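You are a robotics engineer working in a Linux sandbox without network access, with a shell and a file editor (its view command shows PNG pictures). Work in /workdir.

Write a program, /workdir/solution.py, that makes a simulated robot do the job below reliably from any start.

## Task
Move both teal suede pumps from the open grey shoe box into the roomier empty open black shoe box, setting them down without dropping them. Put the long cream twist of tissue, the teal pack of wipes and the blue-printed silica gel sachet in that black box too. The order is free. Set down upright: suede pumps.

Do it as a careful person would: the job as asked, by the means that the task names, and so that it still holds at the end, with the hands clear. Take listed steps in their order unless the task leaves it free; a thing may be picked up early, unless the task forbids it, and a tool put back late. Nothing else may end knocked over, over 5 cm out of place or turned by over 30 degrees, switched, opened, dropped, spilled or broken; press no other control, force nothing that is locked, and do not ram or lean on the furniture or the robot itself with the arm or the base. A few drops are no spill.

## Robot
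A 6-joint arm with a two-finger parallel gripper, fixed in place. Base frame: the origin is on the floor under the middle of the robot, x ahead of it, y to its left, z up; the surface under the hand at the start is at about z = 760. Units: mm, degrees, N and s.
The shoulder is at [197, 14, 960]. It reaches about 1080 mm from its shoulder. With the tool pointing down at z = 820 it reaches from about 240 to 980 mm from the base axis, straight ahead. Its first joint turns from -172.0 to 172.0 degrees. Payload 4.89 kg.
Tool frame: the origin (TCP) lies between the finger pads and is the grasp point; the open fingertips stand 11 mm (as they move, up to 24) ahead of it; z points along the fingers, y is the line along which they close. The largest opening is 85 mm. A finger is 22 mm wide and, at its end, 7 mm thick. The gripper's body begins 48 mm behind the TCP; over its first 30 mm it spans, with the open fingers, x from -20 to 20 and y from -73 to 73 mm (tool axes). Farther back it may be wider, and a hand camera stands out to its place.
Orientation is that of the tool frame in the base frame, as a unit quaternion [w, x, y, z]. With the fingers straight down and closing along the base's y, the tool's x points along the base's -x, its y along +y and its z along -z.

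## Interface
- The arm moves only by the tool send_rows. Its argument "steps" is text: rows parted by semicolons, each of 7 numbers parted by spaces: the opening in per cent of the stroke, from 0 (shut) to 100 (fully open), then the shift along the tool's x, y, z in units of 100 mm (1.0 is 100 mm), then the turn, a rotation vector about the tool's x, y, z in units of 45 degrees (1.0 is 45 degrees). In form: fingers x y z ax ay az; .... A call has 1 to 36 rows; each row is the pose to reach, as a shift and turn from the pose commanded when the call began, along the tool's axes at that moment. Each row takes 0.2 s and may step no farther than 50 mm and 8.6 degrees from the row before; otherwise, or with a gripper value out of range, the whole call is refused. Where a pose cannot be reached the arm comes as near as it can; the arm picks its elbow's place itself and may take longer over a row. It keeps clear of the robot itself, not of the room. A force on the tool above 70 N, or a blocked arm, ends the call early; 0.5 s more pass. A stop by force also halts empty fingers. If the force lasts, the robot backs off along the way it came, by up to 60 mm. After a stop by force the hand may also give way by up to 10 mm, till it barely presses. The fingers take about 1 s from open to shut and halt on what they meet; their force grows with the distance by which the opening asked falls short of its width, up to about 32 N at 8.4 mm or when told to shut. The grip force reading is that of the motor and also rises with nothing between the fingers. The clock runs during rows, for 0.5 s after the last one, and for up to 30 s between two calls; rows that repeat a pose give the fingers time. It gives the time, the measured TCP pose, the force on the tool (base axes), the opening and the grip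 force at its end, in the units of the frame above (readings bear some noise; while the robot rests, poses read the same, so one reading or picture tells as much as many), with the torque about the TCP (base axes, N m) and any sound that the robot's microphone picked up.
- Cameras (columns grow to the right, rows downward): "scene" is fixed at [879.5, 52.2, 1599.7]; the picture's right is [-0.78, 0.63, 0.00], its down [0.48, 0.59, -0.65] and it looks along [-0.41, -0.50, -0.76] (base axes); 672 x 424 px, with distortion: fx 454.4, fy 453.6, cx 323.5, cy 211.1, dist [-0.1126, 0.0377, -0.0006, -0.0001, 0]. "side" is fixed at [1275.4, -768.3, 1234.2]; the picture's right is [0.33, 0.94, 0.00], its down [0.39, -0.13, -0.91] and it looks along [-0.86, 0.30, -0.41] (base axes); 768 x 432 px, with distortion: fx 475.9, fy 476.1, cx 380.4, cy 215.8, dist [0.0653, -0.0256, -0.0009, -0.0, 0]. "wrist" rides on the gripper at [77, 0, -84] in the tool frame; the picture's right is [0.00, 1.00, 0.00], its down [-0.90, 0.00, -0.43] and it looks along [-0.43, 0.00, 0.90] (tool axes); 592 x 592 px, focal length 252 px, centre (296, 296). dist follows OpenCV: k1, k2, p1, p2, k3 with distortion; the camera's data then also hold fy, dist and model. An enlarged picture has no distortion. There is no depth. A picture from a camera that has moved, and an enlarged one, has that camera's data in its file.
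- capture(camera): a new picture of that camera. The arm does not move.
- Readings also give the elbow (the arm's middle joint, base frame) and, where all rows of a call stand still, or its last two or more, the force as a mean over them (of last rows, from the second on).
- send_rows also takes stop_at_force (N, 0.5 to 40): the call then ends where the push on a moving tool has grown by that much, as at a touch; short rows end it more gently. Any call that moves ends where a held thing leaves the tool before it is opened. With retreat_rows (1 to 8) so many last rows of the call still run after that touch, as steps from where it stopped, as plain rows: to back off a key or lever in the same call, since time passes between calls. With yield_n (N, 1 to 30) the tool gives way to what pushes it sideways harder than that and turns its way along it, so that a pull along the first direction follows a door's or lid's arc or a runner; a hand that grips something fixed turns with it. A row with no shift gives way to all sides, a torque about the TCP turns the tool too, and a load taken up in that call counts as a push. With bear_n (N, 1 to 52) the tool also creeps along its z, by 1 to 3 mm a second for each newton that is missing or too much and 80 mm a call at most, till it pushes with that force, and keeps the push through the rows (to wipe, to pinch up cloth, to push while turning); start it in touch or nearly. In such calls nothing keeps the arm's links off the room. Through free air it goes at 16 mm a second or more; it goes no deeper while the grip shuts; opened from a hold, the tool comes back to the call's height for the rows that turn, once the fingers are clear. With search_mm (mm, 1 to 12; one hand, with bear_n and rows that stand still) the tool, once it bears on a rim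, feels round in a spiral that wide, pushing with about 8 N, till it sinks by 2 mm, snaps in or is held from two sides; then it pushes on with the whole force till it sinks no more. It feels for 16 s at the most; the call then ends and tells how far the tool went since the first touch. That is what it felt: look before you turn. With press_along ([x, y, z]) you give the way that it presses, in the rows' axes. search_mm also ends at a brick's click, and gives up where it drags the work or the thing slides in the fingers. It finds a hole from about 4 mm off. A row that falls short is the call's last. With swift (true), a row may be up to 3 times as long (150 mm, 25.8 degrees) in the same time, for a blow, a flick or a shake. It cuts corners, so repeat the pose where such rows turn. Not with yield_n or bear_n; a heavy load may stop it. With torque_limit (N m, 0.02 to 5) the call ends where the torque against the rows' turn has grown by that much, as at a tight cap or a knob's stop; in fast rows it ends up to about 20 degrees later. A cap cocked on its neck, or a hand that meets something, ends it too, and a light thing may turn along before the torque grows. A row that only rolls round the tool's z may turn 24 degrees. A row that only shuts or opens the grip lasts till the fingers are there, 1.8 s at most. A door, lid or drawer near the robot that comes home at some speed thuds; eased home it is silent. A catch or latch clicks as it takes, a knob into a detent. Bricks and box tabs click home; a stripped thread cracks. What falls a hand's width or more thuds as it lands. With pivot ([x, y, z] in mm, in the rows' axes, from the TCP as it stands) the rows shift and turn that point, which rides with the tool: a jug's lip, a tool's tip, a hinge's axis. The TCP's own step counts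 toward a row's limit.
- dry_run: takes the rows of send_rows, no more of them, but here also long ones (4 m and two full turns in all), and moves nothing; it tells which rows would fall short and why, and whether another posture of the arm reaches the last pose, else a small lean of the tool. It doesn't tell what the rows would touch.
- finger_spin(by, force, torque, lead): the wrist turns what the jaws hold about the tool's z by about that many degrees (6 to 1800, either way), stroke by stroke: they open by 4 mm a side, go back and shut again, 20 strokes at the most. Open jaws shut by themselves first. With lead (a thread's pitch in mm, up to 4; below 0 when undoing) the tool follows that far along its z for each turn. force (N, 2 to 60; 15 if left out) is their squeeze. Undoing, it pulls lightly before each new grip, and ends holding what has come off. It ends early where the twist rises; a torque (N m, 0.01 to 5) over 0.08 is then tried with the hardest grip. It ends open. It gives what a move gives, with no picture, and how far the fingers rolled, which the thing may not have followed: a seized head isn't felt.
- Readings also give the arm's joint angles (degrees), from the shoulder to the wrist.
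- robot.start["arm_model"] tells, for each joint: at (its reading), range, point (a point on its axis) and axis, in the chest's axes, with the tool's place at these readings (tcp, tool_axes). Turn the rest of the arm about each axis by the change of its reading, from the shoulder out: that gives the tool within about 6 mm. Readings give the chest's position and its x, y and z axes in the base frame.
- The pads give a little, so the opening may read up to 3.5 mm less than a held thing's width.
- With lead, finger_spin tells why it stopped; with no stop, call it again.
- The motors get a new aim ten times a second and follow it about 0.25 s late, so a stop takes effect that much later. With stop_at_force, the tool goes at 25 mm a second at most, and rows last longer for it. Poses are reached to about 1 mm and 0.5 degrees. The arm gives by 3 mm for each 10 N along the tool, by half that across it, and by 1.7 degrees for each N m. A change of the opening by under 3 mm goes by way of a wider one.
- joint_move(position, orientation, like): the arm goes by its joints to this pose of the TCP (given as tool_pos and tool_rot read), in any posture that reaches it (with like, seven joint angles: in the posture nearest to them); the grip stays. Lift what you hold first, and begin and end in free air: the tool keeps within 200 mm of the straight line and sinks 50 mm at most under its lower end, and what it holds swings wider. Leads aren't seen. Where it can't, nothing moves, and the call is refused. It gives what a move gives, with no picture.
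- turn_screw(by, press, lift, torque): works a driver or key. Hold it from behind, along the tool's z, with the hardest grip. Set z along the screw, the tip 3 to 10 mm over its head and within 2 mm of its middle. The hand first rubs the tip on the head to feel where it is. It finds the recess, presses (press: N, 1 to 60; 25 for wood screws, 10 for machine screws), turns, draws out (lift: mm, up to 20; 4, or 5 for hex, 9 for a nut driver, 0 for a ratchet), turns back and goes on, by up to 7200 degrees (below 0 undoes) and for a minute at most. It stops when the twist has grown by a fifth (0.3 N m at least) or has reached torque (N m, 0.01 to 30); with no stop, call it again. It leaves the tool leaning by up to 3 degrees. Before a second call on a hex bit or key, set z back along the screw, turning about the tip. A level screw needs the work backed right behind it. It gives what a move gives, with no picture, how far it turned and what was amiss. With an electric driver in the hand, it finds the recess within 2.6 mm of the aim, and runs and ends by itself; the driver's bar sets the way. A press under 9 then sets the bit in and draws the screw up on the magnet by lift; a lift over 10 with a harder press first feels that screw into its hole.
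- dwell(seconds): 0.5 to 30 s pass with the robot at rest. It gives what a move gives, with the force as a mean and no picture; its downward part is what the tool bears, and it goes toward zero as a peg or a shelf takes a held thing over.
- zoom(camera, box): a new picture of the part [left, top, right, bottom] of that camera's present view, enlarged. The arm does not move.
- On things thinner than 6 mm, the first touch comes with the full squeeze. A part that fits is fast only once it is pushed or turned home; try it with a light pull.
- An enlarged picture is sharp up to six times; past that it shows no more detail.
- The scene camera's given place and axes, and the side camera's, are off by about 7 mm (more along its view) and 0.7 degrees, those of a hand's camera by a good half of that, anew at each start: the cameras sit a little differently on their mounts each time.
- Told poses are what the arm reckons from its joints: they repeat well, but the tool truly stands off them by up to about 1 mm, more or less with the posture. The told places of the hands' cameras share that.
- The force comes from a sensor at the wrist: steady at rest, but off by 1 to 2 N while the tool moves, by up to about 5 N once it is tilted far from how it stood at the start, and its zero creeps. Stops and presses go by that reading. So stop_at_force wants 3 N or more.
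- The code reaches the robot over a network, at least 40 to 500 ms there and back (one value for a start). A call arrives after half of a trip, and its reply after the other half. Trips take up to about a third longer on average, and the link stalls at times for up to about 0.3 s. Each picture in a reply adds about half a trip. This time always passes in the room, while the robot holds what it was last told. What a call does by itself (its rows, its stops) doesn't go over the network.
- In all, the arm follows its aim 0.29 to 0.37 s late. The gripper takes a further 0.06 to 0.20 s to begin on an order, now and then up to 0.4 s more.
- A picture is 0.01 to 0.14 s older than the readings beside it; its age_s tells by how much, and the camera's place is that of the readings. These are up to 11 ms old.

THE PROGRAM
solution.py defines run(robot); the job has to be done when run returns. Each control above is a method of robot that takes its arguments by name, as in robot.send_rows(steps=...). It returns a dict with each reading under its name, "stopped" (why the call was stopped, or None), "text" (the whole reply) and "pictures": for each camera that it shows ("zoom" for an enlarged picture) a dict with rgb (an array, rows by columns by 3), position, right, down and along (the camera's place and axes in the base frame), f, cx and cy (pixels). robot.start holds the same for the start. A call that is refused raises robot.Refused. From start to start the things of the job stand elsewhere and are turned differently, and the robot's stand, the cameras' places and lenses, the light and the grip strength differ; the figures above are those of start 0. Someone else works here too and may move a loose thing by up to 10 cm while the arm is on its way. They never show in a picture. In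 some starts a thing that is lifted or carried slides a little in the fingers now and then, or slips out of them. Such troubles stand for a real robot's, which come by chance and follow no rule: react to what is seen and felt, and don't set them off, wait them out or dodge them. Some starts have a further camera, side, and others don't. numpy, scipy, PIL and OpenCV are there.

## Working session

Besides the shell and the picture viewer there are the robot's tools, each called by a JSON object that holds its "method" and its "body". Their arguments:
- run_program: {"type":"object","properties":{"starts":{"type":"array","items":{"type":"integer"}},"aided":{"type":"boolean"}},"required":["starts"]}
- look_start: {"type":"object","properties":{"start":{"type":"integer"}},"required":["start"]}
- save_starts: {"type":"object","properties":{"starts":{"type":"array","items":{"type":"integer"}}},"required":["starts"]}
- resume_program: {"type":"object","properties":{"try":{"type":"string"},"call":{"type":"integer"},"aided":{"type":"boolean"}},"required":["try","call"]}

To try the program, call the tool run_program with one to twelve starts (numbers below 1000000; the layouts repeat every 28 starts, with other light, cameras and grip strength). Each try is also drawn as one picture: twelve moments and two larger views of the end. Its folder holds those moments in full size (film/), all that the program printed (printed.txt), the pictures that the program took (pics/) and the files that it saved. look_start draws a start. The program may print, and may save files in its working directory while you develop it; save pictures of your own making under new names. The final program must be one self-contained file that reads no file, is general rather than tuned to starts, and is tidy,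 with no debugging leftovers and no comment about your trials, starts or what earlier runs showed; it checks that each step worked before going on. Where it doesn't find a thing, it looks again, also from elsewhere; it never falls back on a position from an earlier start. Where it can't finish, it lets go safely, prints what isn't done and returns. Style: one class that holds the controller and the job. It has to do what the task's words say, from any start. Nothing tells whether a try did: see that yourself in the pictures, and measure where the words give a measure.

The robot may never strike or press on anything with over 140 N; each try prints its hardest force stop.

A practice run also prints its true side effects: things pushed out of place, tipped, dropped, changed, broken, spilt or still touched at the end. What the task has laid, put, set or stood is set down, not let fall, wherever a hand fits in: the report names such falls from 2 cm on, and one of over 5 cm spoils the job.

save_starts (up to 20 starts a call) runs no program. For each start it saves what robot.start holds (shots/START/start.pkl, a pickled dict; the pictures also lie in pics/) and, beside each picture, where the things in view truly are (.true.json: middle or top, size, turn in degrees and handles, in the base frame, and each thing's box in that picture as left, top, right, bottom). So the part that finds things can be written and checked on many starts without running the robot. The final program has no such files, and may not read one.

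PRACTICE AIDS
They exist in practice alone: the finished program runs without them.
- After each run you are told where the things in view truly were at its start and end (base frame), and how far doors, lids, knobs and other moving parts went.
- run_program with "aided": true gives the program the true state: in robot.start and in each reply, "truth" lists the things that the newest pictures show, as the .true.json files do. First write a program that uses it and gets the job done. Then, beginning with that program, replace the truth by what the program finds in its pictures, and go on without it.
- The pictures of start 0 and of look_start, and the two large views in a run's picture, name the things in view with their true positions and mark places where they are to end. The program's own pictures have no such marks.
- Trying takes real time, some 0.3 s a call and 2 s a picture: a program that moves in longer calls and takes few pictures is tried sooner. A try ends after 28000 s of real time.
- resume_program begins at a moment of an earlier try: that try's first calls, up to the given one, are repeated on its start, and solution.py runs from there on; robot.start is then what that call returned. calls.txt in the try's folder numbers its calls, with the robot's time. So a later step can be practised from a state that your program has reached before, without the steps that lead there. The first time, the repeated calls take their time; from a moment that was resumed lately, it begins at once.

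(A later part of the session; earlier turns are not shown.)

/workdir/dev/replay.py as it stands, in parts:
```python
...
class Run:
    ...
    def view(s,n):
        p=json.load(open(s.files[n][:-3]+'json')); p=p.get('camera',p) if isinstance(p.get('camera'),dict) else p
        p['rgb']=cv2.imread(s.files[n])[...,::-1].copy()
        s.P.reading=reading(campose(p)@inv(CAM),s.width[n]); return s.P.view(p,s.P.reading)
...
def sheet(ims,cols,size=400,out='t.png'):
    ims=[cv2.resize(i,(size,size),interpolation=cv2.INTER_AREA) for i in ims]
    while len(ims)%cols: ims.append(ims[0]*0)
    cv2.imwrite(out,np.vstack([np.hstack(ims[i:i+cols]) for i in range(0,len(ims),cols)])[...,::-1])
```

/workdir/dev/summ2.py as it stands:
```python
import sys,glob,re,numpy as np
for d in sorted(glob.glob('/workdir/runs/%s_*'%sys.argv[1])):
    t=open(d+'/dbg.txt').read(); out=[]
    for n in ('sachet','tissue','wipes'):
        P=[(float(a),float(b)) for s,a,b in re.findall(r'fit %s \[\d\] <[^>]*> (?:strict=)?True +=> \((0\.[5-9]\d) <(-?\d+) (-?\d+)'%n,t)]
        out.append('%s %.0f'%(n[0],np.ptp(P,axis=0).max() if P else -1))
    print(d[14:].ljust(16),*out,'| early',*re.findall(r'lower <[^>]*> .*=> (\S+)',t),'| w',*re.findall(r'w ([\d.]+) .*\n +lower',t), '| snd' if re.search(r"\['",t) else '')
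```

{"method": "run_program", "body": {"starts": [203,486,1045,7776,12350,40023,88885,150001,333338,500012,765439,999981]}}

```text
start 203: the program ran to its end; ended at 362 s after 128 calls; force stops 0; side effects: none; picture: runs/013_start203/film.png
truly, at the start (base frame, mm): left suede pump middle [572.0, -668.0, 803.0], turned 52.0 degrees; black shoe box top [777.0, -425.0, 762.0], turned -137.0 degrees; right suede pump middle [542.0, -718.0, 803.0], turned -128.0 degrees; tissue twist middle [287.0, -580.0, 777.0], turned 31.0 degrees; leather pump box middle [777.0, -425.0, 809.0], turned -137.0 degrees; sealed wipes pack middle [563.0, -231.0, 773.0], turned 119.0 degrees; silica gel sachet middle [525.0, -445.0, 762.0], turned 61.0 degrees
truly, at the end (base frame, mm): left suede pump middle [809.0, -396.0, 803.0], turned 39.0 degrees; black shoe box top [773.0, -415.0, 762.0], turned -137.0 degrees; right suede pump middle [747.0, -441.0, 803.0], turned -137.0 degrees; tissue twist middle [827.0, -425.0, 810.0], turned 126.0 degrees; leather pump box middle [773.0, -415.0, 809.0], turned -137.0 degrees; sealed wipes pack middle [755.0, -435.0, 801.0], turned -139.0 degrees; silica gel sachet middle [712.0, -408.0, 764.0], turned -137.0 degrees; bottle cap middle [813.0, -694.0, 877.0], turned -135.0 degrees; shoe box lid middle [923.0, -282.0, 909.0], turned -136.0 degrees; shoe box middle [923.0, -282.0, 893.0], turned -135.0 degrees; small bottle middle [813.0, -694.0, 821.0], turned -135.0 degrees; shoe box lid middle [923.0, -279.0, 819.0], turned -136.0 degrees; polishing rag middle [713.0, -681.0, 764.0], its own corners [[636.0, -642.0, 766.0], [675.0, -603.0, 766.0], [781.0, -720.0, 784.0], [747.0, -752.0, 772.0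]], 34% lying open; pen middle [882.0, -609.0, 764.0], turned -137.0 degrees; tape roll middle [813.0, -694.0, 782.0], turned -135.0 degrees; shoe box middle [559.0, -692.0, 809.0], turned -132.0 degrees
T pick ('wipes',) it was moved
Done: all five things lie in the black box and the pumps stand upright.

start 486: the program ran to its end; ended at 302 s after 111 calls; force stops 0; side effects: none; picture: runs/013_start486/film.png
truly, at the start (base frame, mm): left suede pump middle [572.0, -597.0, 803.0], turned 52.0 degrees; black shoe box top [777.0, -354.0, 762.0], turned -137.0 degrees; right suede pump middle [542.0, -647.0, 803.0], turned -128.0 degrees; tissue twist middle [229.0, -376.0, 777.0], turned 83.0 degrees; leather pump box middle [777.0, -354.0, 809.0], turned -137.0 degrees; sealed wipes pack middle [487.0, -321.0, 773.0], turned -139.0 degrees; silica gel sachet middle [696.0, -75.0, 762.0], turned 111.0 degrees
truly, at the end (base frame, mm): left suede pump middle [807.0, -326.0, 803.0], turned 40.0 degrees; black shoe box top [778.0, -352.0, 762.0], turned -138.0 degrees; right suede pump middle [749.0, -380.0, 803.0], turned -139.0 degrees; tissue twist middle [824.0, -352.0, 809.0], turned 123.0 degrees; leather pump box middle [778.0, -352.0, 809.0], turned -138.0 degrees; sealed wipes pack middle [761.0, -371.0, 801.0], turned 47.0 degrees; silica gel sachet middle [716.0, -347.0, 764.0], turned -138.0 degrees; bottle cap middle [813.0, -624.0, 877.0], turned -135.0 degrees; shoe box lid middle [923.0, -211.0, 909.0], turned -136.0 degrees; shoe box middle [923.0, -211.0, 893.0], turned -135.0 degrees; small bottle middle [813.0, -624.0, 821.0], turned -135.0 degrees; polishing rag middle [713.0, -610.0, 764.0], its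 own corners [[636.0, -571.0, 766.0], [675.0, -532.0, 766.0], [781.0, -649.0, 784.0], [747.0, -682.0, 772.0]], 34% lying open; pen middle [882.0, -538.0, 764.0], turned -137.0 degrees; shoe box lid middle [923.0, -208.0, 819.0], turned -136.0 degrees; tape roll middle [813.0, -624.0, 782.0], turned -135.0 degrees; hang tag middle [978.0, -479.0, 789.0], turned -178.0 degrees
Done: all five things lie in the black box and the pumps stand upright.

start 1045: the program ran to its end; ended at 287 s after 103 calls; force stops 0; side effects: none; picture: runs/013_start1045/film.png
truly, at the start (base frame, mm): left suede pump middle [501.0, -668.0, 803.0], turned 52.0 degrees; black shoe box top [661.0, -451.0, 762.0], turned -116.0 degrees; right suede pump middle [471.0, -718.0, 803.0], turned -128.0 degrees; tissue twist middle [255.0, -581.0, 777.0], turned -132.0 degrees; leather pump box middle [661.0, -451.0, 809.0], turned -116.0 degrees; sealed wipes pack middle [320.0, -261.0, 773.0], turned 28.0 degrees; silica gel sachet middle [493.0, -158.0, 762.0], turned 132.0 degrees
truly, at the end (base frame, mm): left suede pump middle [678.0, -420.0, 803.0], turned 64.0 degrees; black shoe box top [661.0, -451.0, 762.0], turned -115.0 degrees; right suede pump middle [642.0, -485.0, 803.0], turned -118.0 degrees; tissue twist middle [702.0, -435.0, 809.0], turned -38.0 degrees; leather pump box middle [661.0, -451.0, 809.0], turned -115.0 degrees; sealed wipes pack middle [650.0, -473.0, 801.0], turned 68.0 degrees; silica gel sachet middle [715.0, -440.0, 764.0], turned 65.0 degrees; bottle cap middle [743.0, -694.0, 877.0], turned -135.0 degrees; small bottle middle [743.0, -694.0, 821.0], turned -135.0 degrees; polishing rag middle [643.0, -681.0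, 764.0], its own corners [[566.0, -642.0, 766.0], [604.0, -603.0, 766.0], [710.0, -720.0, 784.0], [677.0, -752.0, 772.0]], 34% lying open; tape roll middle [743.0, -694.0, 782.0], turned -135.0 degrees; shoe box middle [485.0, -694.0, 809.0], turned -131.0 degrees; pen middle [812.0, -609.0, 764.0], turned -137.0 degrees; shoe box lid middle [853.0, -282.0, 909.0], turned -136.0 degrees; shoe box middle [852.0, -282.0, 893.0], turned -135.0 degrees; hang tag middle [907.0, -550.0, 789.0], turned -178.0 degrees
Done: all five things lie in the black box and the pumps stand upright.

start 7776: the program ran to its end; ended at 268 s after 101 calls; force stops 0; side effects: none; picture: runs/013_start7776/film.png
truly, at the start (base frame, mm): left suede pump middle [572.0, -668.0, 803.0], turned 52.0 degrees; black shoe box top [777.0, -425.0, 762.0], turned -137.0 degrees; right suede pump middle [542.0, -718.0, 803.0], turned -128.0 degrees; tissue twist middle [207.0, -525.0, 777.0], turned -130.0 degrees; leather pump box middle [777.0, -425.0, 809.0], turned -137.0 degrees; sealed wipes pack middle [485.0, -263.0, 773.0], turned -3.0 degrees; silica gel sachet middle [530.0, -119.0, 762.0], turned 171.0 degrees
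truly, at the end (base frame, mm): left suede pump middle [806.0, -399.0, 803.0], turned 41.0 degrees; black shoe box top [777.0, -424.0, 762.0], turned -137.0 degrees; right suede pump middle [748.0, -452.0, 803.0], turned -139.0 degrees; tissue twist middle [822.0, -423.0, 809.0], turned -54.0 degrees; leather pump box middle [777.0, -424.0, 809.0], turned -137.0 degrees; sealed wipes pack middle [759.0, -444.0, 801.0], turned 46.0 degrees; silica gel sachet middle [715.0, -420.0, 764.0], turned -48.0 degrees; bottle cap middle [813.0, -694.0, 877.0], turned -135.0 degrees; shoe box lid middle [923.0, -282.0, 909.0], turned -136.0 degrees; shoe box middle [923.0, -282.0, 893.0], turned -135.0 degrees; small bottle middle [813.0, -694.0, 821.0], turned -135.0 degrees; polishing rag middle [713.0, -681.0, 764.0], its own corners [[636.0, -642.0, 766.0], [675.0, -603.0, 766.0], [781.0, -720.0, 784.0], [747.0, -752.0, 772.0]], 34% lying open; pen middle [882.0, -609.0, 764.0], turned -137.0 degrees; shoe box lid middle [923.0, -279.0, 819.0], turned -136.0 degrees; tape roll middle [813.0, -694.0, 782.0], turned -135.0 degrees; hang tag middle [978.0, -550.0, 789.0], turned -178.0 degrees
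Done: all five things lie in the black box and the pumps stand upright.

start 12350: the program ran to its end; ended at 267 s after 101 calls; force stops 0; side effects: none; picture: runs/013_start12350/film.png
truly, at the start (base frame, mm): left suede pump middle [537.0, -703.0, 803.0], turned 52.0 degrees; black shoe box top [614.0, -476.0, 762.0], turned 131.0 degrees; right suede pump middle [506.0, -753.0, 803.0], turned -128.0 degrees; tissue twist middle [342.0, -558.0, 777.0], turned 39.0 degrees; leather pump box middle [614.0, -476.0, 809.0], turned 131.0 degrees; sealed wipes pack middle [552.0, -172.0, 773.0], turned -174.0 degrees; silica gel sachet middle [487.0, -223.0, 762.0], turned 14.0 degrees
truly, at the end (base frame, mm): left suede pump middle [639.0, -508.0, 803.0], turned -52.0 degrees; black shoe box top [614.0, -477.0, 762.0], turned 131.0 degrees; right suede pump middle [589.0, -447.0, 803.0], turned 129.0 degrees; tissue twist middle [611.0, -525.0, 810.0], turned 33.0 degrees; leather pump box middle [614.0, -477.0, 809.0], turned 131.0 degrees; sealed wipes pack middle [595.0, -458.0, 801.0], turned 132.0 degrees; silica gel sachet middle [628.0, -424.0, 764.0], turned -49.0 degrees; bottle cap middle [778.0, -730.0, 877.0], turned -135.0 degrees; small bottle middle [778.0, -730.0, 821.0], turned -135.0 degrees; polishing rag middle [678.0, -716.0, 764.0], its own corners [[601.0, -677.0, 766.0], [639.0, -638.0, 766.0], [746.0, -755.0, 784.0], [712.0, -788.0, 772.0]], 34% lying open; shoe box lid middle [888.0, -317.0, 909.0], turned -136.0 degrees; tape roll middle [778.0, -730.0, 782.0], turned -135.0 degrees; shoe box middle [521.0, -729.0, 809.0], turned -131.0 degrees; pen middle [847.0, -644.0, 764.0], turned -137.0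 degrees; shoe box middle [888.0, -317.0, 893.0], turned -135.0 degrees; shoe box lid middle [888.0, -314.0, 819.0], turned -136.0 degrees
Done: all five things lie in the black box and the pumps stand upright.

start 40023: the program ran to its end; ended at 306 s after 101 calls; force stops 0; side effects: none; picture: runs/013_start40023/film.png
truly, at the start (base frame, mm): left suede pump middle [536.0, -633.0, 803.0], turned 52.0 degrees; black shoe box top [742.0, -389.0, 762.0], turned -137.0 degrees; right suede pump middle [506.0, -682.0, 803.0], turned -128.0 degrees; tissue twist middle [323.0, -466.0, 777.0], turned -171.0 degrees; leather pump box middle [742.0, -389.0, 809.0], turned -137.0 degrees; sealed wipes pack middle [537.0, -55.0, 773.0], turned 175.0 degrees; silica gel sachet middle [443.0, -384.0, 762.0], turned 25.0 degrees
truly, at the end (base frame, mm): left suede pump middle [769.0, -364.0, 803.0], turned 42.0 degrees; black shoe box top [742.0, -388.0, 762.0], turned -137.0 degrees; right suede pump middle [713.0, -415.0, 803.0], turned -138.0 degrees; tissue twist middle [787.0, -386.0, 809.0], turned -56.0 degrees; leather pump box middle [742.0, -388.0, 809.0], turned -137.0 degrees; sealed wipes pack middle [723.0, -406.0, 801.0], turned -138.0 degrees; silica gel sachet middle [680.0, -382.0, 764.0], turned 133.0 degrees; bottle cap middle [778.0, -659.0, 877.0], turned -135.0 degrees; shoe box lid middle [888.0, -247.0, 909.0], turned -136.0 degrees; shoe box middle [888.0, -247.0, 893.0], turned -135.0 degrees; small bottle middle [778.0, -659.0, 821.0], turned -135.0 degrees; polishing rag middle [678.0, -645.0, 764.0], its own corners [[601.0, -606.0, 766.0], [639.0, -568.0, 766.0], [746.0, -684.0, 784.0], [712.0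, -717.0, 772.0]], 34% lying open; pen middle [847.0, -573.0, 764.0], turned -137.0 degrees; shoe box lid middle [887.0, -244.0, 819.0], turned -136.0 degrees; tape roll middle [778.0, -659.0, 782.0], turned -135.0 degrees; hang tag middle [943.0, -515.0, 789.0], turned -178.0 degrees
Done: all five things lie in the black box and the pumps stand upright.

start 88885: the program ran to its end; ended at 286 s after 101 calls; force stops 0; side effects: none; picture: runs/013_start88885/film.png
truly, at the start (base frame, mm): left suede pump middle [607.0, -633.0, 803.0], turned 52.0 degrees; black shoe box top [813.0, -389.0, 762.0], turned -137.0 degrees; right suede pump middle [577.0, -682.0, 803.0], turned -128.0 degrees; tissue twist middle [311.0, -459.0, 777.0], turned 179.0 degrees; leather pump box middle [813.0, -389.0, 809.0], turned -137.0 degrees; sealed wipes pack middle [592.0, -270.0, 773.0], turned 65.0 degrees; silica gel sachet middle [605.0, -150.0, 762.0], turned -110.0 degrees
truly, at the end (base frame, mm): left suede pump middle [841.0, -364.0, 803.0], turned 41.0 degrees; black shoe box top [813.0, -388.0, 762.0], turned -138.0 degrees; right suede pump middle [783.0, -415.0, 803.0], turned -139.0 degrees; tissue twist middle [859.0, -388.0, 809.0], turned 123.0 degrees; leather pump box middle [813.0, -388.0, 809.0], turned -138.0 degrees; sealed wipes pack middle [795.0, -407.0, 801.0], turned -138.0 degrees; silica gel sachet middle [750.0, -383.0, 764.0], turned 43.0 degrees; bottle cap middle [849.0, -659.0, 877.0], turned -135.0 degrees; shoe box lid middle [959.0, -247.0, 909.0], turned -136.0 degrees; shoe box middle [958.0, -247.0, 893.0], turned -135.0 degrees; small bottle middle [849.0, -659.0, 821.0], turned -135.0 degrees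; polishing rag middle [749.0, -645.0, 764.0], its own corners [[672.0, -606.0, 766.0], [710.0, -568.0, 766.0], [816.0, -684.0, 784.0], [783.0, -717.0, 772.0]], 34% lying open; pen middle [918.0, -573.0, 764.0], turned -137.0 degrees; shoe box lid middle [958.0, -244.0, 819.0], turned -136.0 degrees; tape roll middle [849.0, -659.0, 782.0], turned -135.0 degrees; hang tag middle [1013.0, -515.0, 789.0], turned -178.0 degrees
Done: all five things lie in the black box and the pumps stand upright.

start 150001: the program ran to its end; ended at 304 s after 110 calls; force stops 0; side effects: none; picture: runs/013_start150001/film.png
truly, at the start (base frame, mm): left suede pump middle [607.0, -633.0, 803.0], turned 52.0 degrees; black shoe box top [813.0, -389.0, 762.0], turned -137.0 degrees; right suede pump middle [577.0, -682.0, 803.0], turned -128.0 degrees; tissue twist middle [475.0, -258.0, 777.0], turned -142.0 degrees; leather pump box middle [813.0, -389.0, 809.0], turned -137.0 degrees; sealed wipes pack middle [592.0, -93.0, 773.0], turned 128.0 degrees; silica gel sachet middle [631.0, -297.0, 762.0], turned -85.0 degrees
truly, at the end (base frame, mm): left suede pump middle [844.0, -363.0, 803.0], turned 40.0 degrees; black shoe box top [813.0, -388.0, 762.0], turned -137.0 degrees; right suede pump middle [785.0, -413.0, 803.0], turned -137.0 degrees; tissue twist middle [862.0, -392.0, 811.0], turned -51.0 degrees; leather pump box middle [813.0, -388.0, 809.0], turned -137.0 degrees; sealed wipes pack middle [793.0, -408.0, 801.0], turned -138.0 degrees; silica gel sachet middle [752.0, -384.0, 764.0], turned 43.0 degrees; bottle cap middle [849.0, -659.0, 877.0], turned -135.0 degrees; shoe box lid middle [959.0, -247.0, 909.0], turned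 -136.0 degrees; shoe box middle [958.0, -247.0, 893.0], turned -135.0 degrees; small bottle middle [849.0, -659.0, 821.0], turned -135.0 degrees; polishing rag middle [749.0, -645.0, 764.0], its own corners [[672.0, -606.0, 766.0], [710.0, -568.0, 766.0], [816.0, -684.0, 784.0], [783.0, -717.0, 772.0]], 34% lying open; pen middle [918.0, -573.0, 764.0], turned -137.0 degrees; shoe box lid middle [958.0, -244.0, 819.0], turned -136.0 degrees; tape roll middle [849.0, -659.0, 782.0], turned -135.0 degrees; hang tag middle [1013.0, -515.0, 789.0], turned -178.0 degrees
Done: all five things lie in the black box and the pumps stand upright.

start 333338: the program ran to its end; ended at 272 s after 101 calls; force stops 0; side effects: none; picture: runs/013_start333338/film.png
truly, at the start (base frame, mm): left suede pump middle [607.0, -703.0, 803.0], turned 52.0 degrees; black shoe box top [813.0, -460.0, 762.0], turned -137.0 degrees; right suede pump middle [577.0, -753.0, 803.0], turned -128.0 degrees; tissue twist middle [277.0, -598.0, 777.0], turned 54.0 degrees; leather pump box middle [813.0, -460.0, 809.0], turned -137.0 degrees; sealed wipes pack middle [511.0, -355.0, 773.0], turned 161.0 degrees; silica gel sachet middle [451.0, -237.0, 762.0], turned -64.0 degrees; shoe box lid middle [356.0, -909.0, 1088.0], turned -135.0 degrees; packed size 39 shoe box middle [355.0, -910.0, 1073.0], turned -135.0 degrees; shoe box lid middle [347.0, -915.0, 998.0], turned -135.0 degrees; shoe box middle [347.0, -915.0, 983.0], turned -135.0 degrees; shoe box middle [591.0, -730.0, 809.0], turned -131.0 degrees; shoe box lid middle [345.0, -919.0, 909.0], turned -135.0 degrees
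truly, at the end (base frame, mm): left suede pump middle [843.0, -434.0, 803.0], turned 39.0 degrees; black shoe box top [813.0, -459.0, 762.0], turned -137.0 degrees; right suede pump middle [786.0, -485.0, 803.0], turned -137.0 degrees; tissue twist middle [857.0, -459.0, 809.0], turned 122.0 degrees; leather pump box middle [813.0, -459.0, 809.0], turned -137.0 degrees; sealed wipes pack middle [793.0, -479.0, 801.0], turned -138.0 degrees; silica gel sachet middle [749.0, -456.0, 764.0], turned 43.0 degrees; bottle cap middle [849.0, -730.0, 877.0], turned -135.0 degrees; shoe box lid middle [959.0, -317.0, 909.0], turned -136.0 degrees; shoe box middle [958.0, -317.0, 893.0], turned -135.0 degrees; small bottle middle [849.0, -730.0, 821.0], turned -135.0 degrees; polishing rag middle [749.0, -716.0, 764.0], its own corners [[672.0, -677.0, 766.0], [710.0, -638.0, 766.0], [816.0, -755.0, 784.0], [783.0, -788.0, 772.0]], 34% lying open; shoe box lid middle [958.0, -314.0, 819.0], turned -136.0 degrees; pen middle [918.0, -644.0, 764.0], turned -137.0 degrees; tape roll middle [849.0, -730.0, 782.0], turned -135.0 degrees; shoe box middle [594.0, -728.0, 809.0], turned -132.0 degrees
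Done: all five things lie in the black box and the pumps stand upright.

start 500012: the program ran to its end; ended at 265 s after 101 calls; force stops 0; side effects: none; picture: runs/013_start500012/film.png
truly, at the start (base frame, mm): left suede pump middle [572.0, -668.0, 803.0], turned 52.0 degrees; black shoe box top [729.0, -487.0, 762.0], turned -140.0 degrees; right suede pump middle [542.0, -718.0, 803.0], turned -128.0 degrees; tissue twist middle [318.0, -509.0, 777.0], turned 92.0 degrees; leather pump box middle [729.0, -487.0, 809.0], turned -140.0 degrees; sealed wipes pack middle [651.0, -245.0, 773.0], turned -79.0 degrees; silica gel sachet middle [714.0, -161.0, 762.0], turned 61.0 degrees
truly, at the end (base frame, mm): left suede pump middle [759.0, -465.0, 803.0], turned 39.0 degrees; black shoe box top [729.0, -486.0, 762.0], turned -140.0 degrees; right suede pump middle [700.0, -510.0, 803.0], turned -140.0 degrees; tissue twist middle [775.0, -492.0, 810.0], turned 121.0 degrees; leather pump box middle [729.0, -486.0, 809.0], turned -140.0 degrees; sealed wipes pack middle [709.0, -504.0, 801.0], turned 42.0 degrees; silica gel sachet middle [667.0, -479.0, 764.0], turned 129.0 degrees; shoe box lid middle [923.0, -282.0, 909.0], turned -136.0 degrees; shoe box middle [923.0, -282.0, 893.0], turned -135.0 degrees; shoe box lid middle [923.0, -279.0, 819.0], turned -136.0 degrees; bottle cap middle [813.0, -694.0, 877.0], turned -135.0 degrees; shoe box middle [923.0, -279.0, 804.0], turned -136.0 degrees; hang tag middle [978.0, -550.0, 789.0], turned -178.0 degrees; touch-up crayon middle [1032.0, -486.0, 815.0], turned -147.0 degrees; pen middle [882.0, -609.0, 764.0], turned -137.0 degrees; small bottle middle [813.0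, -694.0, 821.0], turned -135.0 degrees
Done: all five things lie in the black box and the pumps stand upright.

start 765439: the program ran to its end; ended at 272 s after 101 calls; force stops 0; side effects: none; picture: runs/013_start765439/film.png
truly, at the start (base frame, mm): left suede pump middle [572.0, -597.0, 803.0], turned 52.0 degrees; black shoe box top [777.0, -354.0, 762.0], turned -137.0 degrees; right suede pump middle [542.0, -647.0, 803.0], turned -128.0 degrees; tissue twist middle [405.0, -286.0, 777.0], turned 15.0 degrees; leather pump box middle [777.0, -354.0, 809.0], turned -137.0 degrees; sealed wipes pack middle [503.0, -101.0, 773.0], turned 45.0 degrees; silica gel sachet middle [602.0, -233.0, 762.0], turned -85.0 degrees
truly, at the end (base frame, mm): left suede pump middle [806.0, -329.0, 803.0], turned 40.0 degrees; black shoe box top [777.0, -353.0, 762.0], turned -137.0 degrees; right suede pump middle [750.0, -378.0, 803.0], turned -136.0 degrees; tissue twist middle [824.0, -356.0, 810.0], turned -60.0 degrees; leather pump box middle [777.0, -353.0, 809.0], turned -137.0 degrees; sealed wipes pack middle [760.0, -372.0, 801.0], turned 45.0 degrees; silica gel sachet middle [714.0, -351.0, 764.0], turned 43.0 degrees; bottle cap middle [813.0, -624.0, 877.0], turned -135.0 degrees; shoe box lid middle [923.0, -211.0, 909.0], turned -136.0 degrees; shoe box middle [923.0, -211.0, 893.0], turned -135.0 degrees; small bottle middle [813.0, -624.0, 821.0], turned -135.0 degrees; polishing rag middle [713.0, -610.0, 764.0], its own corners [[636.0, -571.0, 766.0], [675.0, -532.0, 766.0], [781.0, -649.0, 784.0], [747.0, -682.0, 772.0]], 34% lying open; pen middle [882.0, -538.0, 764.0], turned -137.0 degrees; tape roll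 middle [813.0, -624.0, 782.0], turned -135.0 degrees; shoe box lid middle [923.0, -208.0, 819.0], turned -136.0 degrees; shoe box middle [557.0, -623.0, 809.0], turned -131.0 degrees
Done: all five things lie in the black box and the pumps stand upright.

start 999981: the program ran to its end; ended at 302 s after 102 calls; force stops 0; side effects: none; picture: runs/013_start999981/film.png
truly, at the start (base frame, mm): left suede pump middle [572.0, -668.0, 803.0], turned 52.0 degrees; black shoe box top [740.0, -455.0, 762.0], turned -154.0 degrees; right suede pump middle [542.0, -718.0, 803.0], turned -128.0 degrees; tissue twist middle [283.0, -449.0, 777.0], turned -72.0 degrees; leather pump box middle [740.0, -455.0, 809.0], turned -154.0 degrees; sealed wipes pack middle [356.0, -294.0, 773.0], turned -45.0 degrees; silica gel sachet middle [616.0, -37.0, 762.0], turned -160.0 degrees
truly, at the end (base frame, mm): left suede pump middle [777.0, -439.0, 803.0], turned 24.0 degrees; black shoe box top [741.0, -454.0, 762.0], turned -154.0 degrees; right suede pump middle [707.0, -471.0, 803.0], turned -154.0 degrees; tissue twist middle [787.0, -470.0, 810.0], turned -68.0 degrees; leather pump box middle [741.0, -454.0, 809.0], turned -154.0 degrees; sealed wipes pack middle [718.0, -467.0, 801.0], turned 30.0 degrees; silica gel sachet middle [683.0, -433.0, 764.0], turned -64.0 degrees; shoe box lid middle [923.0, -282.0, 909.0], turned -136.0 degrees; shoe box middle [923.0, -282.0, 893.0], turned -135.0 degrees; shoe box lid middle [923.0, -279.0, 819.0], turned -136.0 degrees; shoe box middle [923.0, -279.0, 804.0], turned -136.0 degrees; bottle cap middle [813.0, -694.0, 877.0], turned -135.0 degrees; touch-up crayon middle [1032.0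, -486.0, 815.0], turned -147.0 degrees; hang tag middle [978.0, -550.0, 789.0], turned -178.0 degrees; pen middle [882.0, -609.0, 764.0], turned -137.0 degrees; tag bundle middle [1044.0, -447.0, 785.0], turned -133.0 degrees
Done: all five things lie in the black box and the pumps stand upright.
```

```bash
cd /workdir/dev; python summ2.py 013; sed -n '/^pack left/,$p' ../runs/013_start203/dbg.txt | grep -v "=> (0 \|=> (-\|=> (0\.[0-3]" | cut -c1-140 | head -150
```

```text
013_start1045    s 1 t 3 w 3 | early -0.13 1.00 -0.07 3.65 -0.77 | w 36.0 6.6 6.6 31.5 65.1 
013_start12350   s 0 t 4 w 44 | early 0.57 1.02 0.53 4.72 -1.47 | w 36.0 6.8 6.8 31.6 65.2 
013_start150001  s 53 t 1 w 3 | early 0.17 0.82 0.83 5.32 -0.97 | w 36.0 6.8 6.4 31.2 64.8 
013_start203     s 0 t 0 w 69 | early -0.13 -2.05 0.43 4.42 -0.37 | w 35.9 7.0 6.6 31.6 65.1 
013_start333338  s 0 t 4 w 0 | early 0.77 0.58 0.83 5.15 0.03 | w 36.1 7.2 6.8 31.5 65.4 
013_start40023   s 0 t 2 w 2 | early 1.07 1.60 0.73 4.42 0.73 | w 33.8 6.5 6.8 31.0 65.2 
013_start486     s 1 t 2 w 0 | early 0.27 1.20 0.73 4.92 -0.77 | w 36.0 6.8 6.8 31.5 65.2 
013_start500012  s 1 t 1 w 3 | early 1.07 0.82 0.83 3.92 0.13 | w 34.1 6.8 6.8 31.3 65.1 
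013_start765439  s 1 t 2 w 4 | early 1.07 1.70 0.73 4.72 -0.87 | w 36.0 6.8 6.4 31.2 64.8 
013_start7776    s 0 t 2 w 1 | early 0.67 0.52 0.53 5.32 -0.17 | w 34.0 6.8 6.8 30.8 65.2 
013_start88885   s 0 t 2 w 2 | early -0.93 0.02 0.83 4.12 -0.57 | w 36.1 6.7 6.7 31.1 65.2 
013_start999981  s 1 t 5 w 2 | early 0.57 0.42 1.23 4.12 -0.47 | w 33.9 6.7 6.7 31.3 65.2 
pack left 
  find left 
    . 96.0 <499 -732 1048 y49 t5> -> <498 -732 1047 y49 t5> F [-0.9, 1.1, -0.2] w 85.0  
    LOOK 10
    fit grey [1] <557 -694 760 y50 t0> True  => (0.65 <557 -692 760 y49 t0>)
    fit grey [1] <559 -692 760 y49 t0> True  => (0.65 <556 -693 760 y49 t0>)
    spot grey [1] near=<559 -692 760 y49 t0> => True
    fit_pump left [1] <566 -673 762 y55 t0> True  => (0.73 <570 -672 762 y52 t0>)
    fit_pump left [1] <618 -863 762 y-165 t0> True  => (0.61 <617 -856 762 y-165 t0>)
    spot left [1] near=<557 -692 760 y49 t0> => True
  pick left 
    choose_grasp left  => G<-26 -82 70 y90 t15> o26 c3.0
    . 102.5 <620 -742 972 y142 t15> -> <620 -742 973 y143 t15> F [-1.1, 0.5, 0.7] w 85.0  
    . 104.4 <620 -742 973 y143 t15> -> <620 -742 973 y143 t15> F [-1.2, 0.6, 0.0] w 26.5  
    . 109.2 <620 -742 877 y142 t15> -> <619 -742 877 y143 t15> F [-1.0, 0.5, 0.5] w 26.5  
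    LOOK 11
    fit_pump left [1] <570 -672 762 y52 t0> False  => (0.78 <570 -671 762 y53 t0>)
    confirm left [1] slack=11 => True
    . 112.4 <620 -742 832 y142 t15> -> <620 -742 832 y142 t15> F [-1.1, 0.8, 0.5] w 26.5  
    . 114.0 <620 -742 832 y142 t15> -> <620 -743 833 y142 t15> F [-2.4, -0.6, 2.3] w 6.6  
    . 117.3 <620 -742 972 y142 t15> -> <620 -742 972 y142 t15> F [-1.0, 0.3, -2.4] w 7.0  
  place left 
    LOOK 12
    fit_pump left [1] <571 -671 902 y52 t0> False (1 2 3) <-26 -82 70 y0 t15>  => (0.55 <566 -668 914 y52 t8>)
    feel_hold ns  => True
    . 121.7 <837 -478 972 y133 t23> -> <837 -477 971 y133 t23> F [-1.0, 0.2, -2.1] w 7.0  
    LOOK 13
    fit black [1] <779 -424 760 y43 t0> False light  => (0.61 <779 -426 760 y43 t0>)
    confirm black [1] slack=9 => True
    fit_pump left [1] <802 -402 901 y43 t0> False (1 2 3) <-25 -79 70 y-0 t23>  => (0.57 <802 -401 902 y43 t1>)
    feel_hold ns  => False
    . 128.2 <837 -478 848 y133 t23> -> <837 -478 849 y133 t23> F [0.0, -0.6, 0.9] w 6.6  
    . 132.0 <837 -478 817 y133 t23> -> <837 -477 830 y133 t23> F [-0.8, -0.3, -0.1] w 7.0 stopped in row 15: the force on the tool changed b
    lower <837 -478 832 y133 t23> 0.00  => -2.05
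    . 133.4 <837 -477 830 y133 t23> -> <837 -478 830 y133 t24> F [-1.1, 0.8, -0.6] w 23.0  
    . 136.2 <837 -478 927 y133 t24> -> <837 -477 928 y133 t24> F [-1.0, 0.5, -0.8] w 23.0  
  find left 
    . 140.7 <722 -477 1046 y43 t0> -> <723 -476 1047 y42 t0> F [0.3, 0.7, -0.9] w 85.0  
    LOOK 14
    fit black [1] <773 -414 760 y44 t0> True  => (0.60 <774 -414 760 y43 t0>)
    fit black [1] <779 -424 760 y43 t0> True  => (0.61 <774 -414 760 y43 t0>)
    spot black [1] near=<779 -424 760 y43 t0> => False
    . 144.6 <675 -425 1046 y43 t0> -> <674 -425 1045 y43 t0> F [-0.5, 0.2, -0.4] w 85.0  
    LOOK 15
    fit black [2] <775 -416 760 y44 t0> True  => (0.64 <774 -414 760 y43 t0>)
    fit black [2] <779 -424 760 y43 t0> True  => (0.67 <774 -414 760 y43 t0>)
    spot black [2] near=<779 -424 760 y43 t0> => False
    . 148.1 <754 -515 1044 y43 t5> -> <754 -515 1045 y43 t5> F [-1.0, 1.1, -0.4] w 85.0  
    LOOK 16
    fit black [3] <775 -416 760 y44 t0> True  => (0.65 <774 -414 760 y43 t0>)
    fit black [3] <779 -424 760 y43 t0> True  => (0.67 <774 -414 760 y43 t0>)
    spot black [3] near=<779 -424 760 y43 t0> => False
    . 154.3 <279 -602 1170 y70 t0> -> <279 -601 1169 y70 t0> F [-0.3, 0.7, -0.4] w 85.0  
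    LOOK 17
    . 158.0 <491 -552 1170 y128 t5> -> <490 -550 1168 y128 t5> F [-0.8, 1.1, 0.3] w 85.0  
    LOOK 18
    . 160.8 <474 -347 1170 y140 t0> -> <474 -348 1170 y140 t0> F [-0.5, 0.8, -0.2] w 85.0  
    LOOK 19
    . 164.0 <678 -329 1170 y-170 t5> -> <678 -329 1170 y-170 t5> F [-0.3, 1.0, -0.2] w 85.0  
    LOOK 20
    . 167.1 <717 -58 1170 y-145 t0> -> <716 -57 1170 y-145 t0> F [-0.1, 0.4, 0.3] w 85.0  
    LOOK 21
    fit black [5] <775 -413 760 y44 t0> True  => (0.56 <773 -413 760 y43 t0>)
    spot black [5]  => True
    fit grey [5] <561 -690 760 y48 t0> True  => (0.58 <561 -689 760 y47 t0>)
    fit grey [5] <751 -432 760 y44 t0> True  => (0.40 <753 -431 760 y43 t0>)
    spot grey [5]  => True
    fit_pump left [5] <800 -395 762 y40 t0> True  => (0.59 <806 -397 762 y39 t0>)
    spot left [5]  => False
    . 190.3 <717 -465 1046 y43 t0> -> <718 -465 1045 y43 t0> F [-0.2, 0.8, 0.0] w 85.0  
    LOOK 22
    fit black [1] <775 -416 760 y44 t0> True  => (0.64 <774 -414 760 y43 t0>)
    fit black [1] <773 -413 760 y43 t0> True  => (0.64 <775 -414 760 y43 t0>)
    spot black [1] near=<773 -413 760 y43 t0> => True
    fit_pump left [1] <798 -392 762 y43 t0> False  => (0.81 <807 -399 762 y39 t0>)
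    confirm left [1]  => True
pack right 
  find right 
    . 195.3 <499 -728 1047 y47 t5> -> <499 -728 1048 y48 t5> F [0.7, 0.9, 0.4] w 85.0  
    LOOK 23
    fit grey [1] <559 -691 760 y48 t0> True  => (0.57 <561 -690 760 y48 t0>)
    fit grey [1] <561 -689 760 y47 t0> True  => (0.59 <560 -690 760 y48 t0>)
    spot grey [1] near=<561 -689 760 y47 t0> => True
    fit_pump right [1] <542 -718 762 y-130 t0> True  => (0.64 <541 -718 762 y-130 t0>)
    spot right [1] near=<560 -690 760 y48 t0> => False
    . 199.4 <457 -701 1046 y48 t0> -> <457 -701 1046 y48 t0> F [-0.2, 0.3, -0.4] w 85.0  
    LOOK 24
    fit grey [2] <560 -690 760 y48 t0> True  => (0.57 <560 -690 760 y48 t0>)
    fit grey [2] <560 -690 760 y48 t0> True  => (0.57 <560 -690 760 y48 t0>)
    spot grey [2] near=<560 -690 760 y48 t0> => True
    fit_pump right [2] <542 -718 762 y-130 t0> True  => (0.61 <542 -718 762 y-129 t0>)
    spot right [2] near=<560 -690 760 y48 t0> => False
    . 203.8 <530 -740 1044 y47 t15> -> <530 -740 1044 y47 t15> F [-1.4, 0.4, -0.5] w 85.0  
    LOOK 25
    fit grey [3] <560 -690 760 y48 t0> True  => (0.60 <560 -690 760 y48 t0>)
    fit grey [3] <560 -690 760 y48 t0> True  => (0.61 <560 -691 760 y47 t0>)
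    spot grey [3] near=<560 -690 760 y48 t0> => True
    fit_pump right [3] <541 -719 762 y-130 t0> True  => (0.65 <542 -718 762 y-129 t0>)
    spot right [3] near=<560 -691 760 y47 t0> => True
  pick right 
    choose_grasp right  => G<-26 -86 68 y-90 t0> o26 c3.0
    . 210.9 <491 -644 970 y141 t0> -> <492 -643 970 y141 t0> F [-0.4, -0.1, 0.0] w 85.0  
    . 212.8 <492 -643 970 y141 t0> -> <491 -643 970 y141 t0> F [-0.3, 0.3, 0.3] w 25.7  
    . 217.5 <491 -644 875 y141 t0> -> <491 -644 876 y141 t0> F [-0.1, 0.6, -0.3] w 25.7  
    LOOK 26
    fit_pump right [1] <542 -718 762 y-129 t0> False  => (0.55 <545 -720 762 y-129 t0>)
    confirm right [1] slack=11 => True
    . 220.8 <491 -644 830 y141 t0> -> <492 -644 830 y141 t0> F [-1.0, 0.1, 0.4] w 25.7  
    . 222.5 <492 -644 830 y141 t0> -> <491 -644 831 y140 t0> F [-1.3, -0.5, 0.5] w 6.6  
    . 225.7 <491 -644 970 y141 t0> -> <491 -644 970 y141 t0> F [-0.6, 0.6, -2.9] w 6.6  
  place right 
    LOOK 27
    feel_hold ns  => False
    . 231.7 <702 -364 970 y133 t0> -> <702 -363 971 y133 t0> F [-0.7, 1.3, -1.7] w 6.6  
    LOOK 28
    fit black [1] <774 -414 760 y43 t0> False light  => (0.86 <775 -413 760 y43 t0>)
    confirm black [1] slack=9 => True
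    feel_hold ns  => False
    . 238.1 <702 -364 846 y133 t0> -> <703 -365 846 y133 t0> F [-0.6, 1.4, -1.4] w 6.6  
    . 241.8 <702 -364 815 y133 t0> -> <703 -364 831 y133 t0> F [-0.2, 0.2, -0.4] w 6.6 stopped in row 14: the force on the tool changed by a
    lower <702 -364 830 y133 t0> 0.00  => 0.43
    . 243.2 <703 -364 831 y133 t0> -> <703 -364 831 y133 t0> F [0.0, 0.5, 0.3] w 22.6  
    . 245.8 <703 -364 926 y133 t0> -> <703 -364 926 y133 t0> F [-0.4, 0.8, -0.3] w 22.6  
  find right 
    . 249.5 <718 -467 1046 y43 t0> -> <718 -467 1046 y43 t0> F [-0.5, 0.8, -0.2] w 84.6  
    LOOK 29
    fit black [1] <774 -415 760 y44 t0> True  => (0.60 <774 -414 760 y43 t0>)
    fit black [1] <812 -430 760 y27 t0> True  => (0.41 <801 -427 760 y36 t0>)
    fit black [1] <774 -414 760 y43 t0> True  => (0.61 <774 -414 760 y43 t0>)
    spot black [1] near=<774 -414 760 y43 t0> => True
    fit_pump right [1] <742 -444 762 y-137 t0> False  => (0.75 <743 -444 762 y-137 t0>)
    confirm right [1]  => True
pack tissue 
  find tissue 
    . 256.4 <221 -623 1046 y33 t0> -> <221 -625 1044 y33 t0> F [0.0, 1.0, 0.1] w 85.0  
    LOOK 30
    fit tissue [1] <287 -580 760 y120 t0> True  => (0.67 <287 -580 760 y122 t0>)
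    fit tissue [1] <250 -602 760 y130 t0> True  => (0.41 <282 -583 760 y122 t0>)
    spot tissue [1] near=<286 -582 760 y123 t0> => True
  pick tissue 
    choose_grasp tissue  => G<0 4 31 y-90 t10> o52 c2.0
    . 259.3 <283 -582 933 y32 t10> -> <283 -582 933 y32 t10> F [-0.8, -0.2, 0.3] w 84.6  
    . 261.0 <283 -582 933 y32 t10> -> <283 -582 934 y32 t10> F [-0.5, 0.2, -0.3] w 51.9  
    . 265.9 <283 -582 836 y32 t10> -> <283 -583 836 y32 t10> F [-1.4, 0.4, -0.1] w 51.9  
    LOOK 31
    fit tissue [1] <287 -580 760 y122 t0> False light  => (0.79 <287 -580 760 y122 t0>)
    confirm tissue [1] slack=11 => True
    . 269.3 <283 -582 791 y32 t10> -> <284 -581 791 y32 t10> F [-0.4, -0.2, 0.5] w 51.9  
    . 270.9 <284 -581 791 y32 t10> -> <283 -582 791 y32 t10> F [-0.4, -0.1, -0.1] w 31.6  
    . 274.2 <283 -582 933 y32 t10> -> <284 -582 933 y32 t10> F [-0.7, 0.1, -0.8] w 31.6  
```

```bash
cd /workdir/dev; sed -n '/^pack wipes/,/place wipes/p' ../runs/013_start203/dbg.txt | grep -v "=> (0 \|=> (-\|=> (0\.[0-3]" | cut -c1-140; grep -c drag ../runs/013*/dbg.txt | tr '\n' ' '; grep "fit wipes" ../runs/013_start12350/dbg.txt | grep -v "=> (0 \|=> (-\|=> (0\.[0-3]" | cut -c1-120
cat > v.py <<'E'
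from replay import *
import sys
R=Run(sys.argv[1]); sheet([R.view(int(n)).rgb for n in sys.argv[4:]],int(sys.argv[2]),int(sys.argv[3]))
E
python v.py 013_start203 3 500 10 11 12 13 23 27
```

```text
pack wipes 
  find wipes 
    . 300.9 <522 -293 1046 y56 t0> -> <522 -292 1047 y56 t0> F [-0.1, 0.1, 0.0] w 84.6  
    LOOK 34
    fit wipes [1] <564 -232 760 y20 t0> True  => (0.78 <563 -231 760 y27 t0>)
    spot wipes [1] near=<565 -229 760 y26 t0> => True
  pick wipes 
    choose_grasp wipes  => G<0 0 24 y90 t0> o85 c0.0
    . 304.6 <563 -231 926 y117 t0> -> <564 -231 926 y117 t0> F [0.1, 1.3, 0.0] w 84.6  
    . 305.7 <564 -231 926 y117 t0> -> <564 -231 926 y117 t0> F [0.0, 0.9, 0.3] w 84.6  
    . 310.6 <563 -231 829 y117 t0> -> <564 -231 829 y118 t0> F [-0.5, 0.7, 0.2] w 84.6  
    LOOK 35
    confirm wipes [1] slack=11 => False
  pick wipes  RAISED Trouble('it was moved')
  let_go  
    . 313.7 <564 -231 913 y118 t0> -> <564 -231 914 y118 t0> F [0.2, 0.4, -1.3] w 84.6  
  find wipes 
    . 315.8 <599 -299 1046 y117 t0> -> <598 -300 1045 y117 t0> F [-0.4, 0.7, -0.8] w 84.6  
    LOOK 36
    fit wipes [1] <631 -166 760 y30 t0> True  => (0.81 <632 -166 760 y31 t0>)
    spot wipes [1] near=<563 -231 760 y27 t0> => True
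  pick wipes 
    choose_grasp wipes  => G<0 0 24 y90 t0> o85 c0.0
    . 319.0 <632 -166 926 y121 t0> -> <632 -165 926 y121 t0> F [-0.6, 0.5, -0.2] w 84.6  
    . 320.1 <632 -165 926 y121 t0> -> <632 -166 927 y121 t0> F [-0.4, 0.5, -0.3] w 84.6  
    . 325.0 <632 -166 829 y121 t0> -> <632 -166 829 y122 t0> F [-0.6, -0.2, 0.2] w 84.6  
    LOOK 37
    fit wipes [1] <632 -166 760 y31 t0> False light  => (0.73 <633 -171 760 y32 t0>)
    confirm wipes [1] slack=11 => True
    . 328.2 <632 -166 784 y121 t0> -> <632 -167 784 y122 t0> F [-0.5, 0.2, 0.0] w 84.6  
    . 330.4 <632 -167 784 y122 t0> -> <632 -166 784 y122 t0> F [-0.1, 0.2, 0.3] w 65.1  
    . 333.7 <632 -166 926 y121 t0> -> <631 -166 926 y122 t0> F [-0.6, -0.3, -1.3] w 65.1  
  place wipes 
../runs/013_start1045/dbg.txt:0 ../runs/013_start12350/dbg.txt:0 ../runs/013_start150001/dbg.txt:1 ../runs/013_start203/dbg.txt:0 ../runs/013_start333338/dbg.txt:0 ../runs/013_start40023/dbg.txt:0 ../runs/013_start486/dbg.txt:0 ../runs/013_start500012/dbg.txt:0 ../runs/013_start765439/dbg.txt:0 ../runs/013_start7776/dbg.txt:0 ../runs/013_start88885/dbg.txt:0 ../runs/013_start999981/dbg.txt:0   fit wipes [5] <552 -172 760 y90 t0> True  => (0.84 <553 -171 760 y95 t0>)
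    fit wipes [1] <597 -215 760 y90 t0> True  => (0.90 <596 -215 760 y87 t0>)
    fit wipes [1] <596 -215 760 y87 t0> False light  => (0.84 <601 -213 760 y87 t0>)
    fit wipes [1] <598 -459 791 y40 t0> False light  => (0.77 <594 -459 791 y41 t0>)
  fit wipes [1] <598 -459 791 y40 t0> False light  => (0.76 <594 -459 791 y41 t0>)
```

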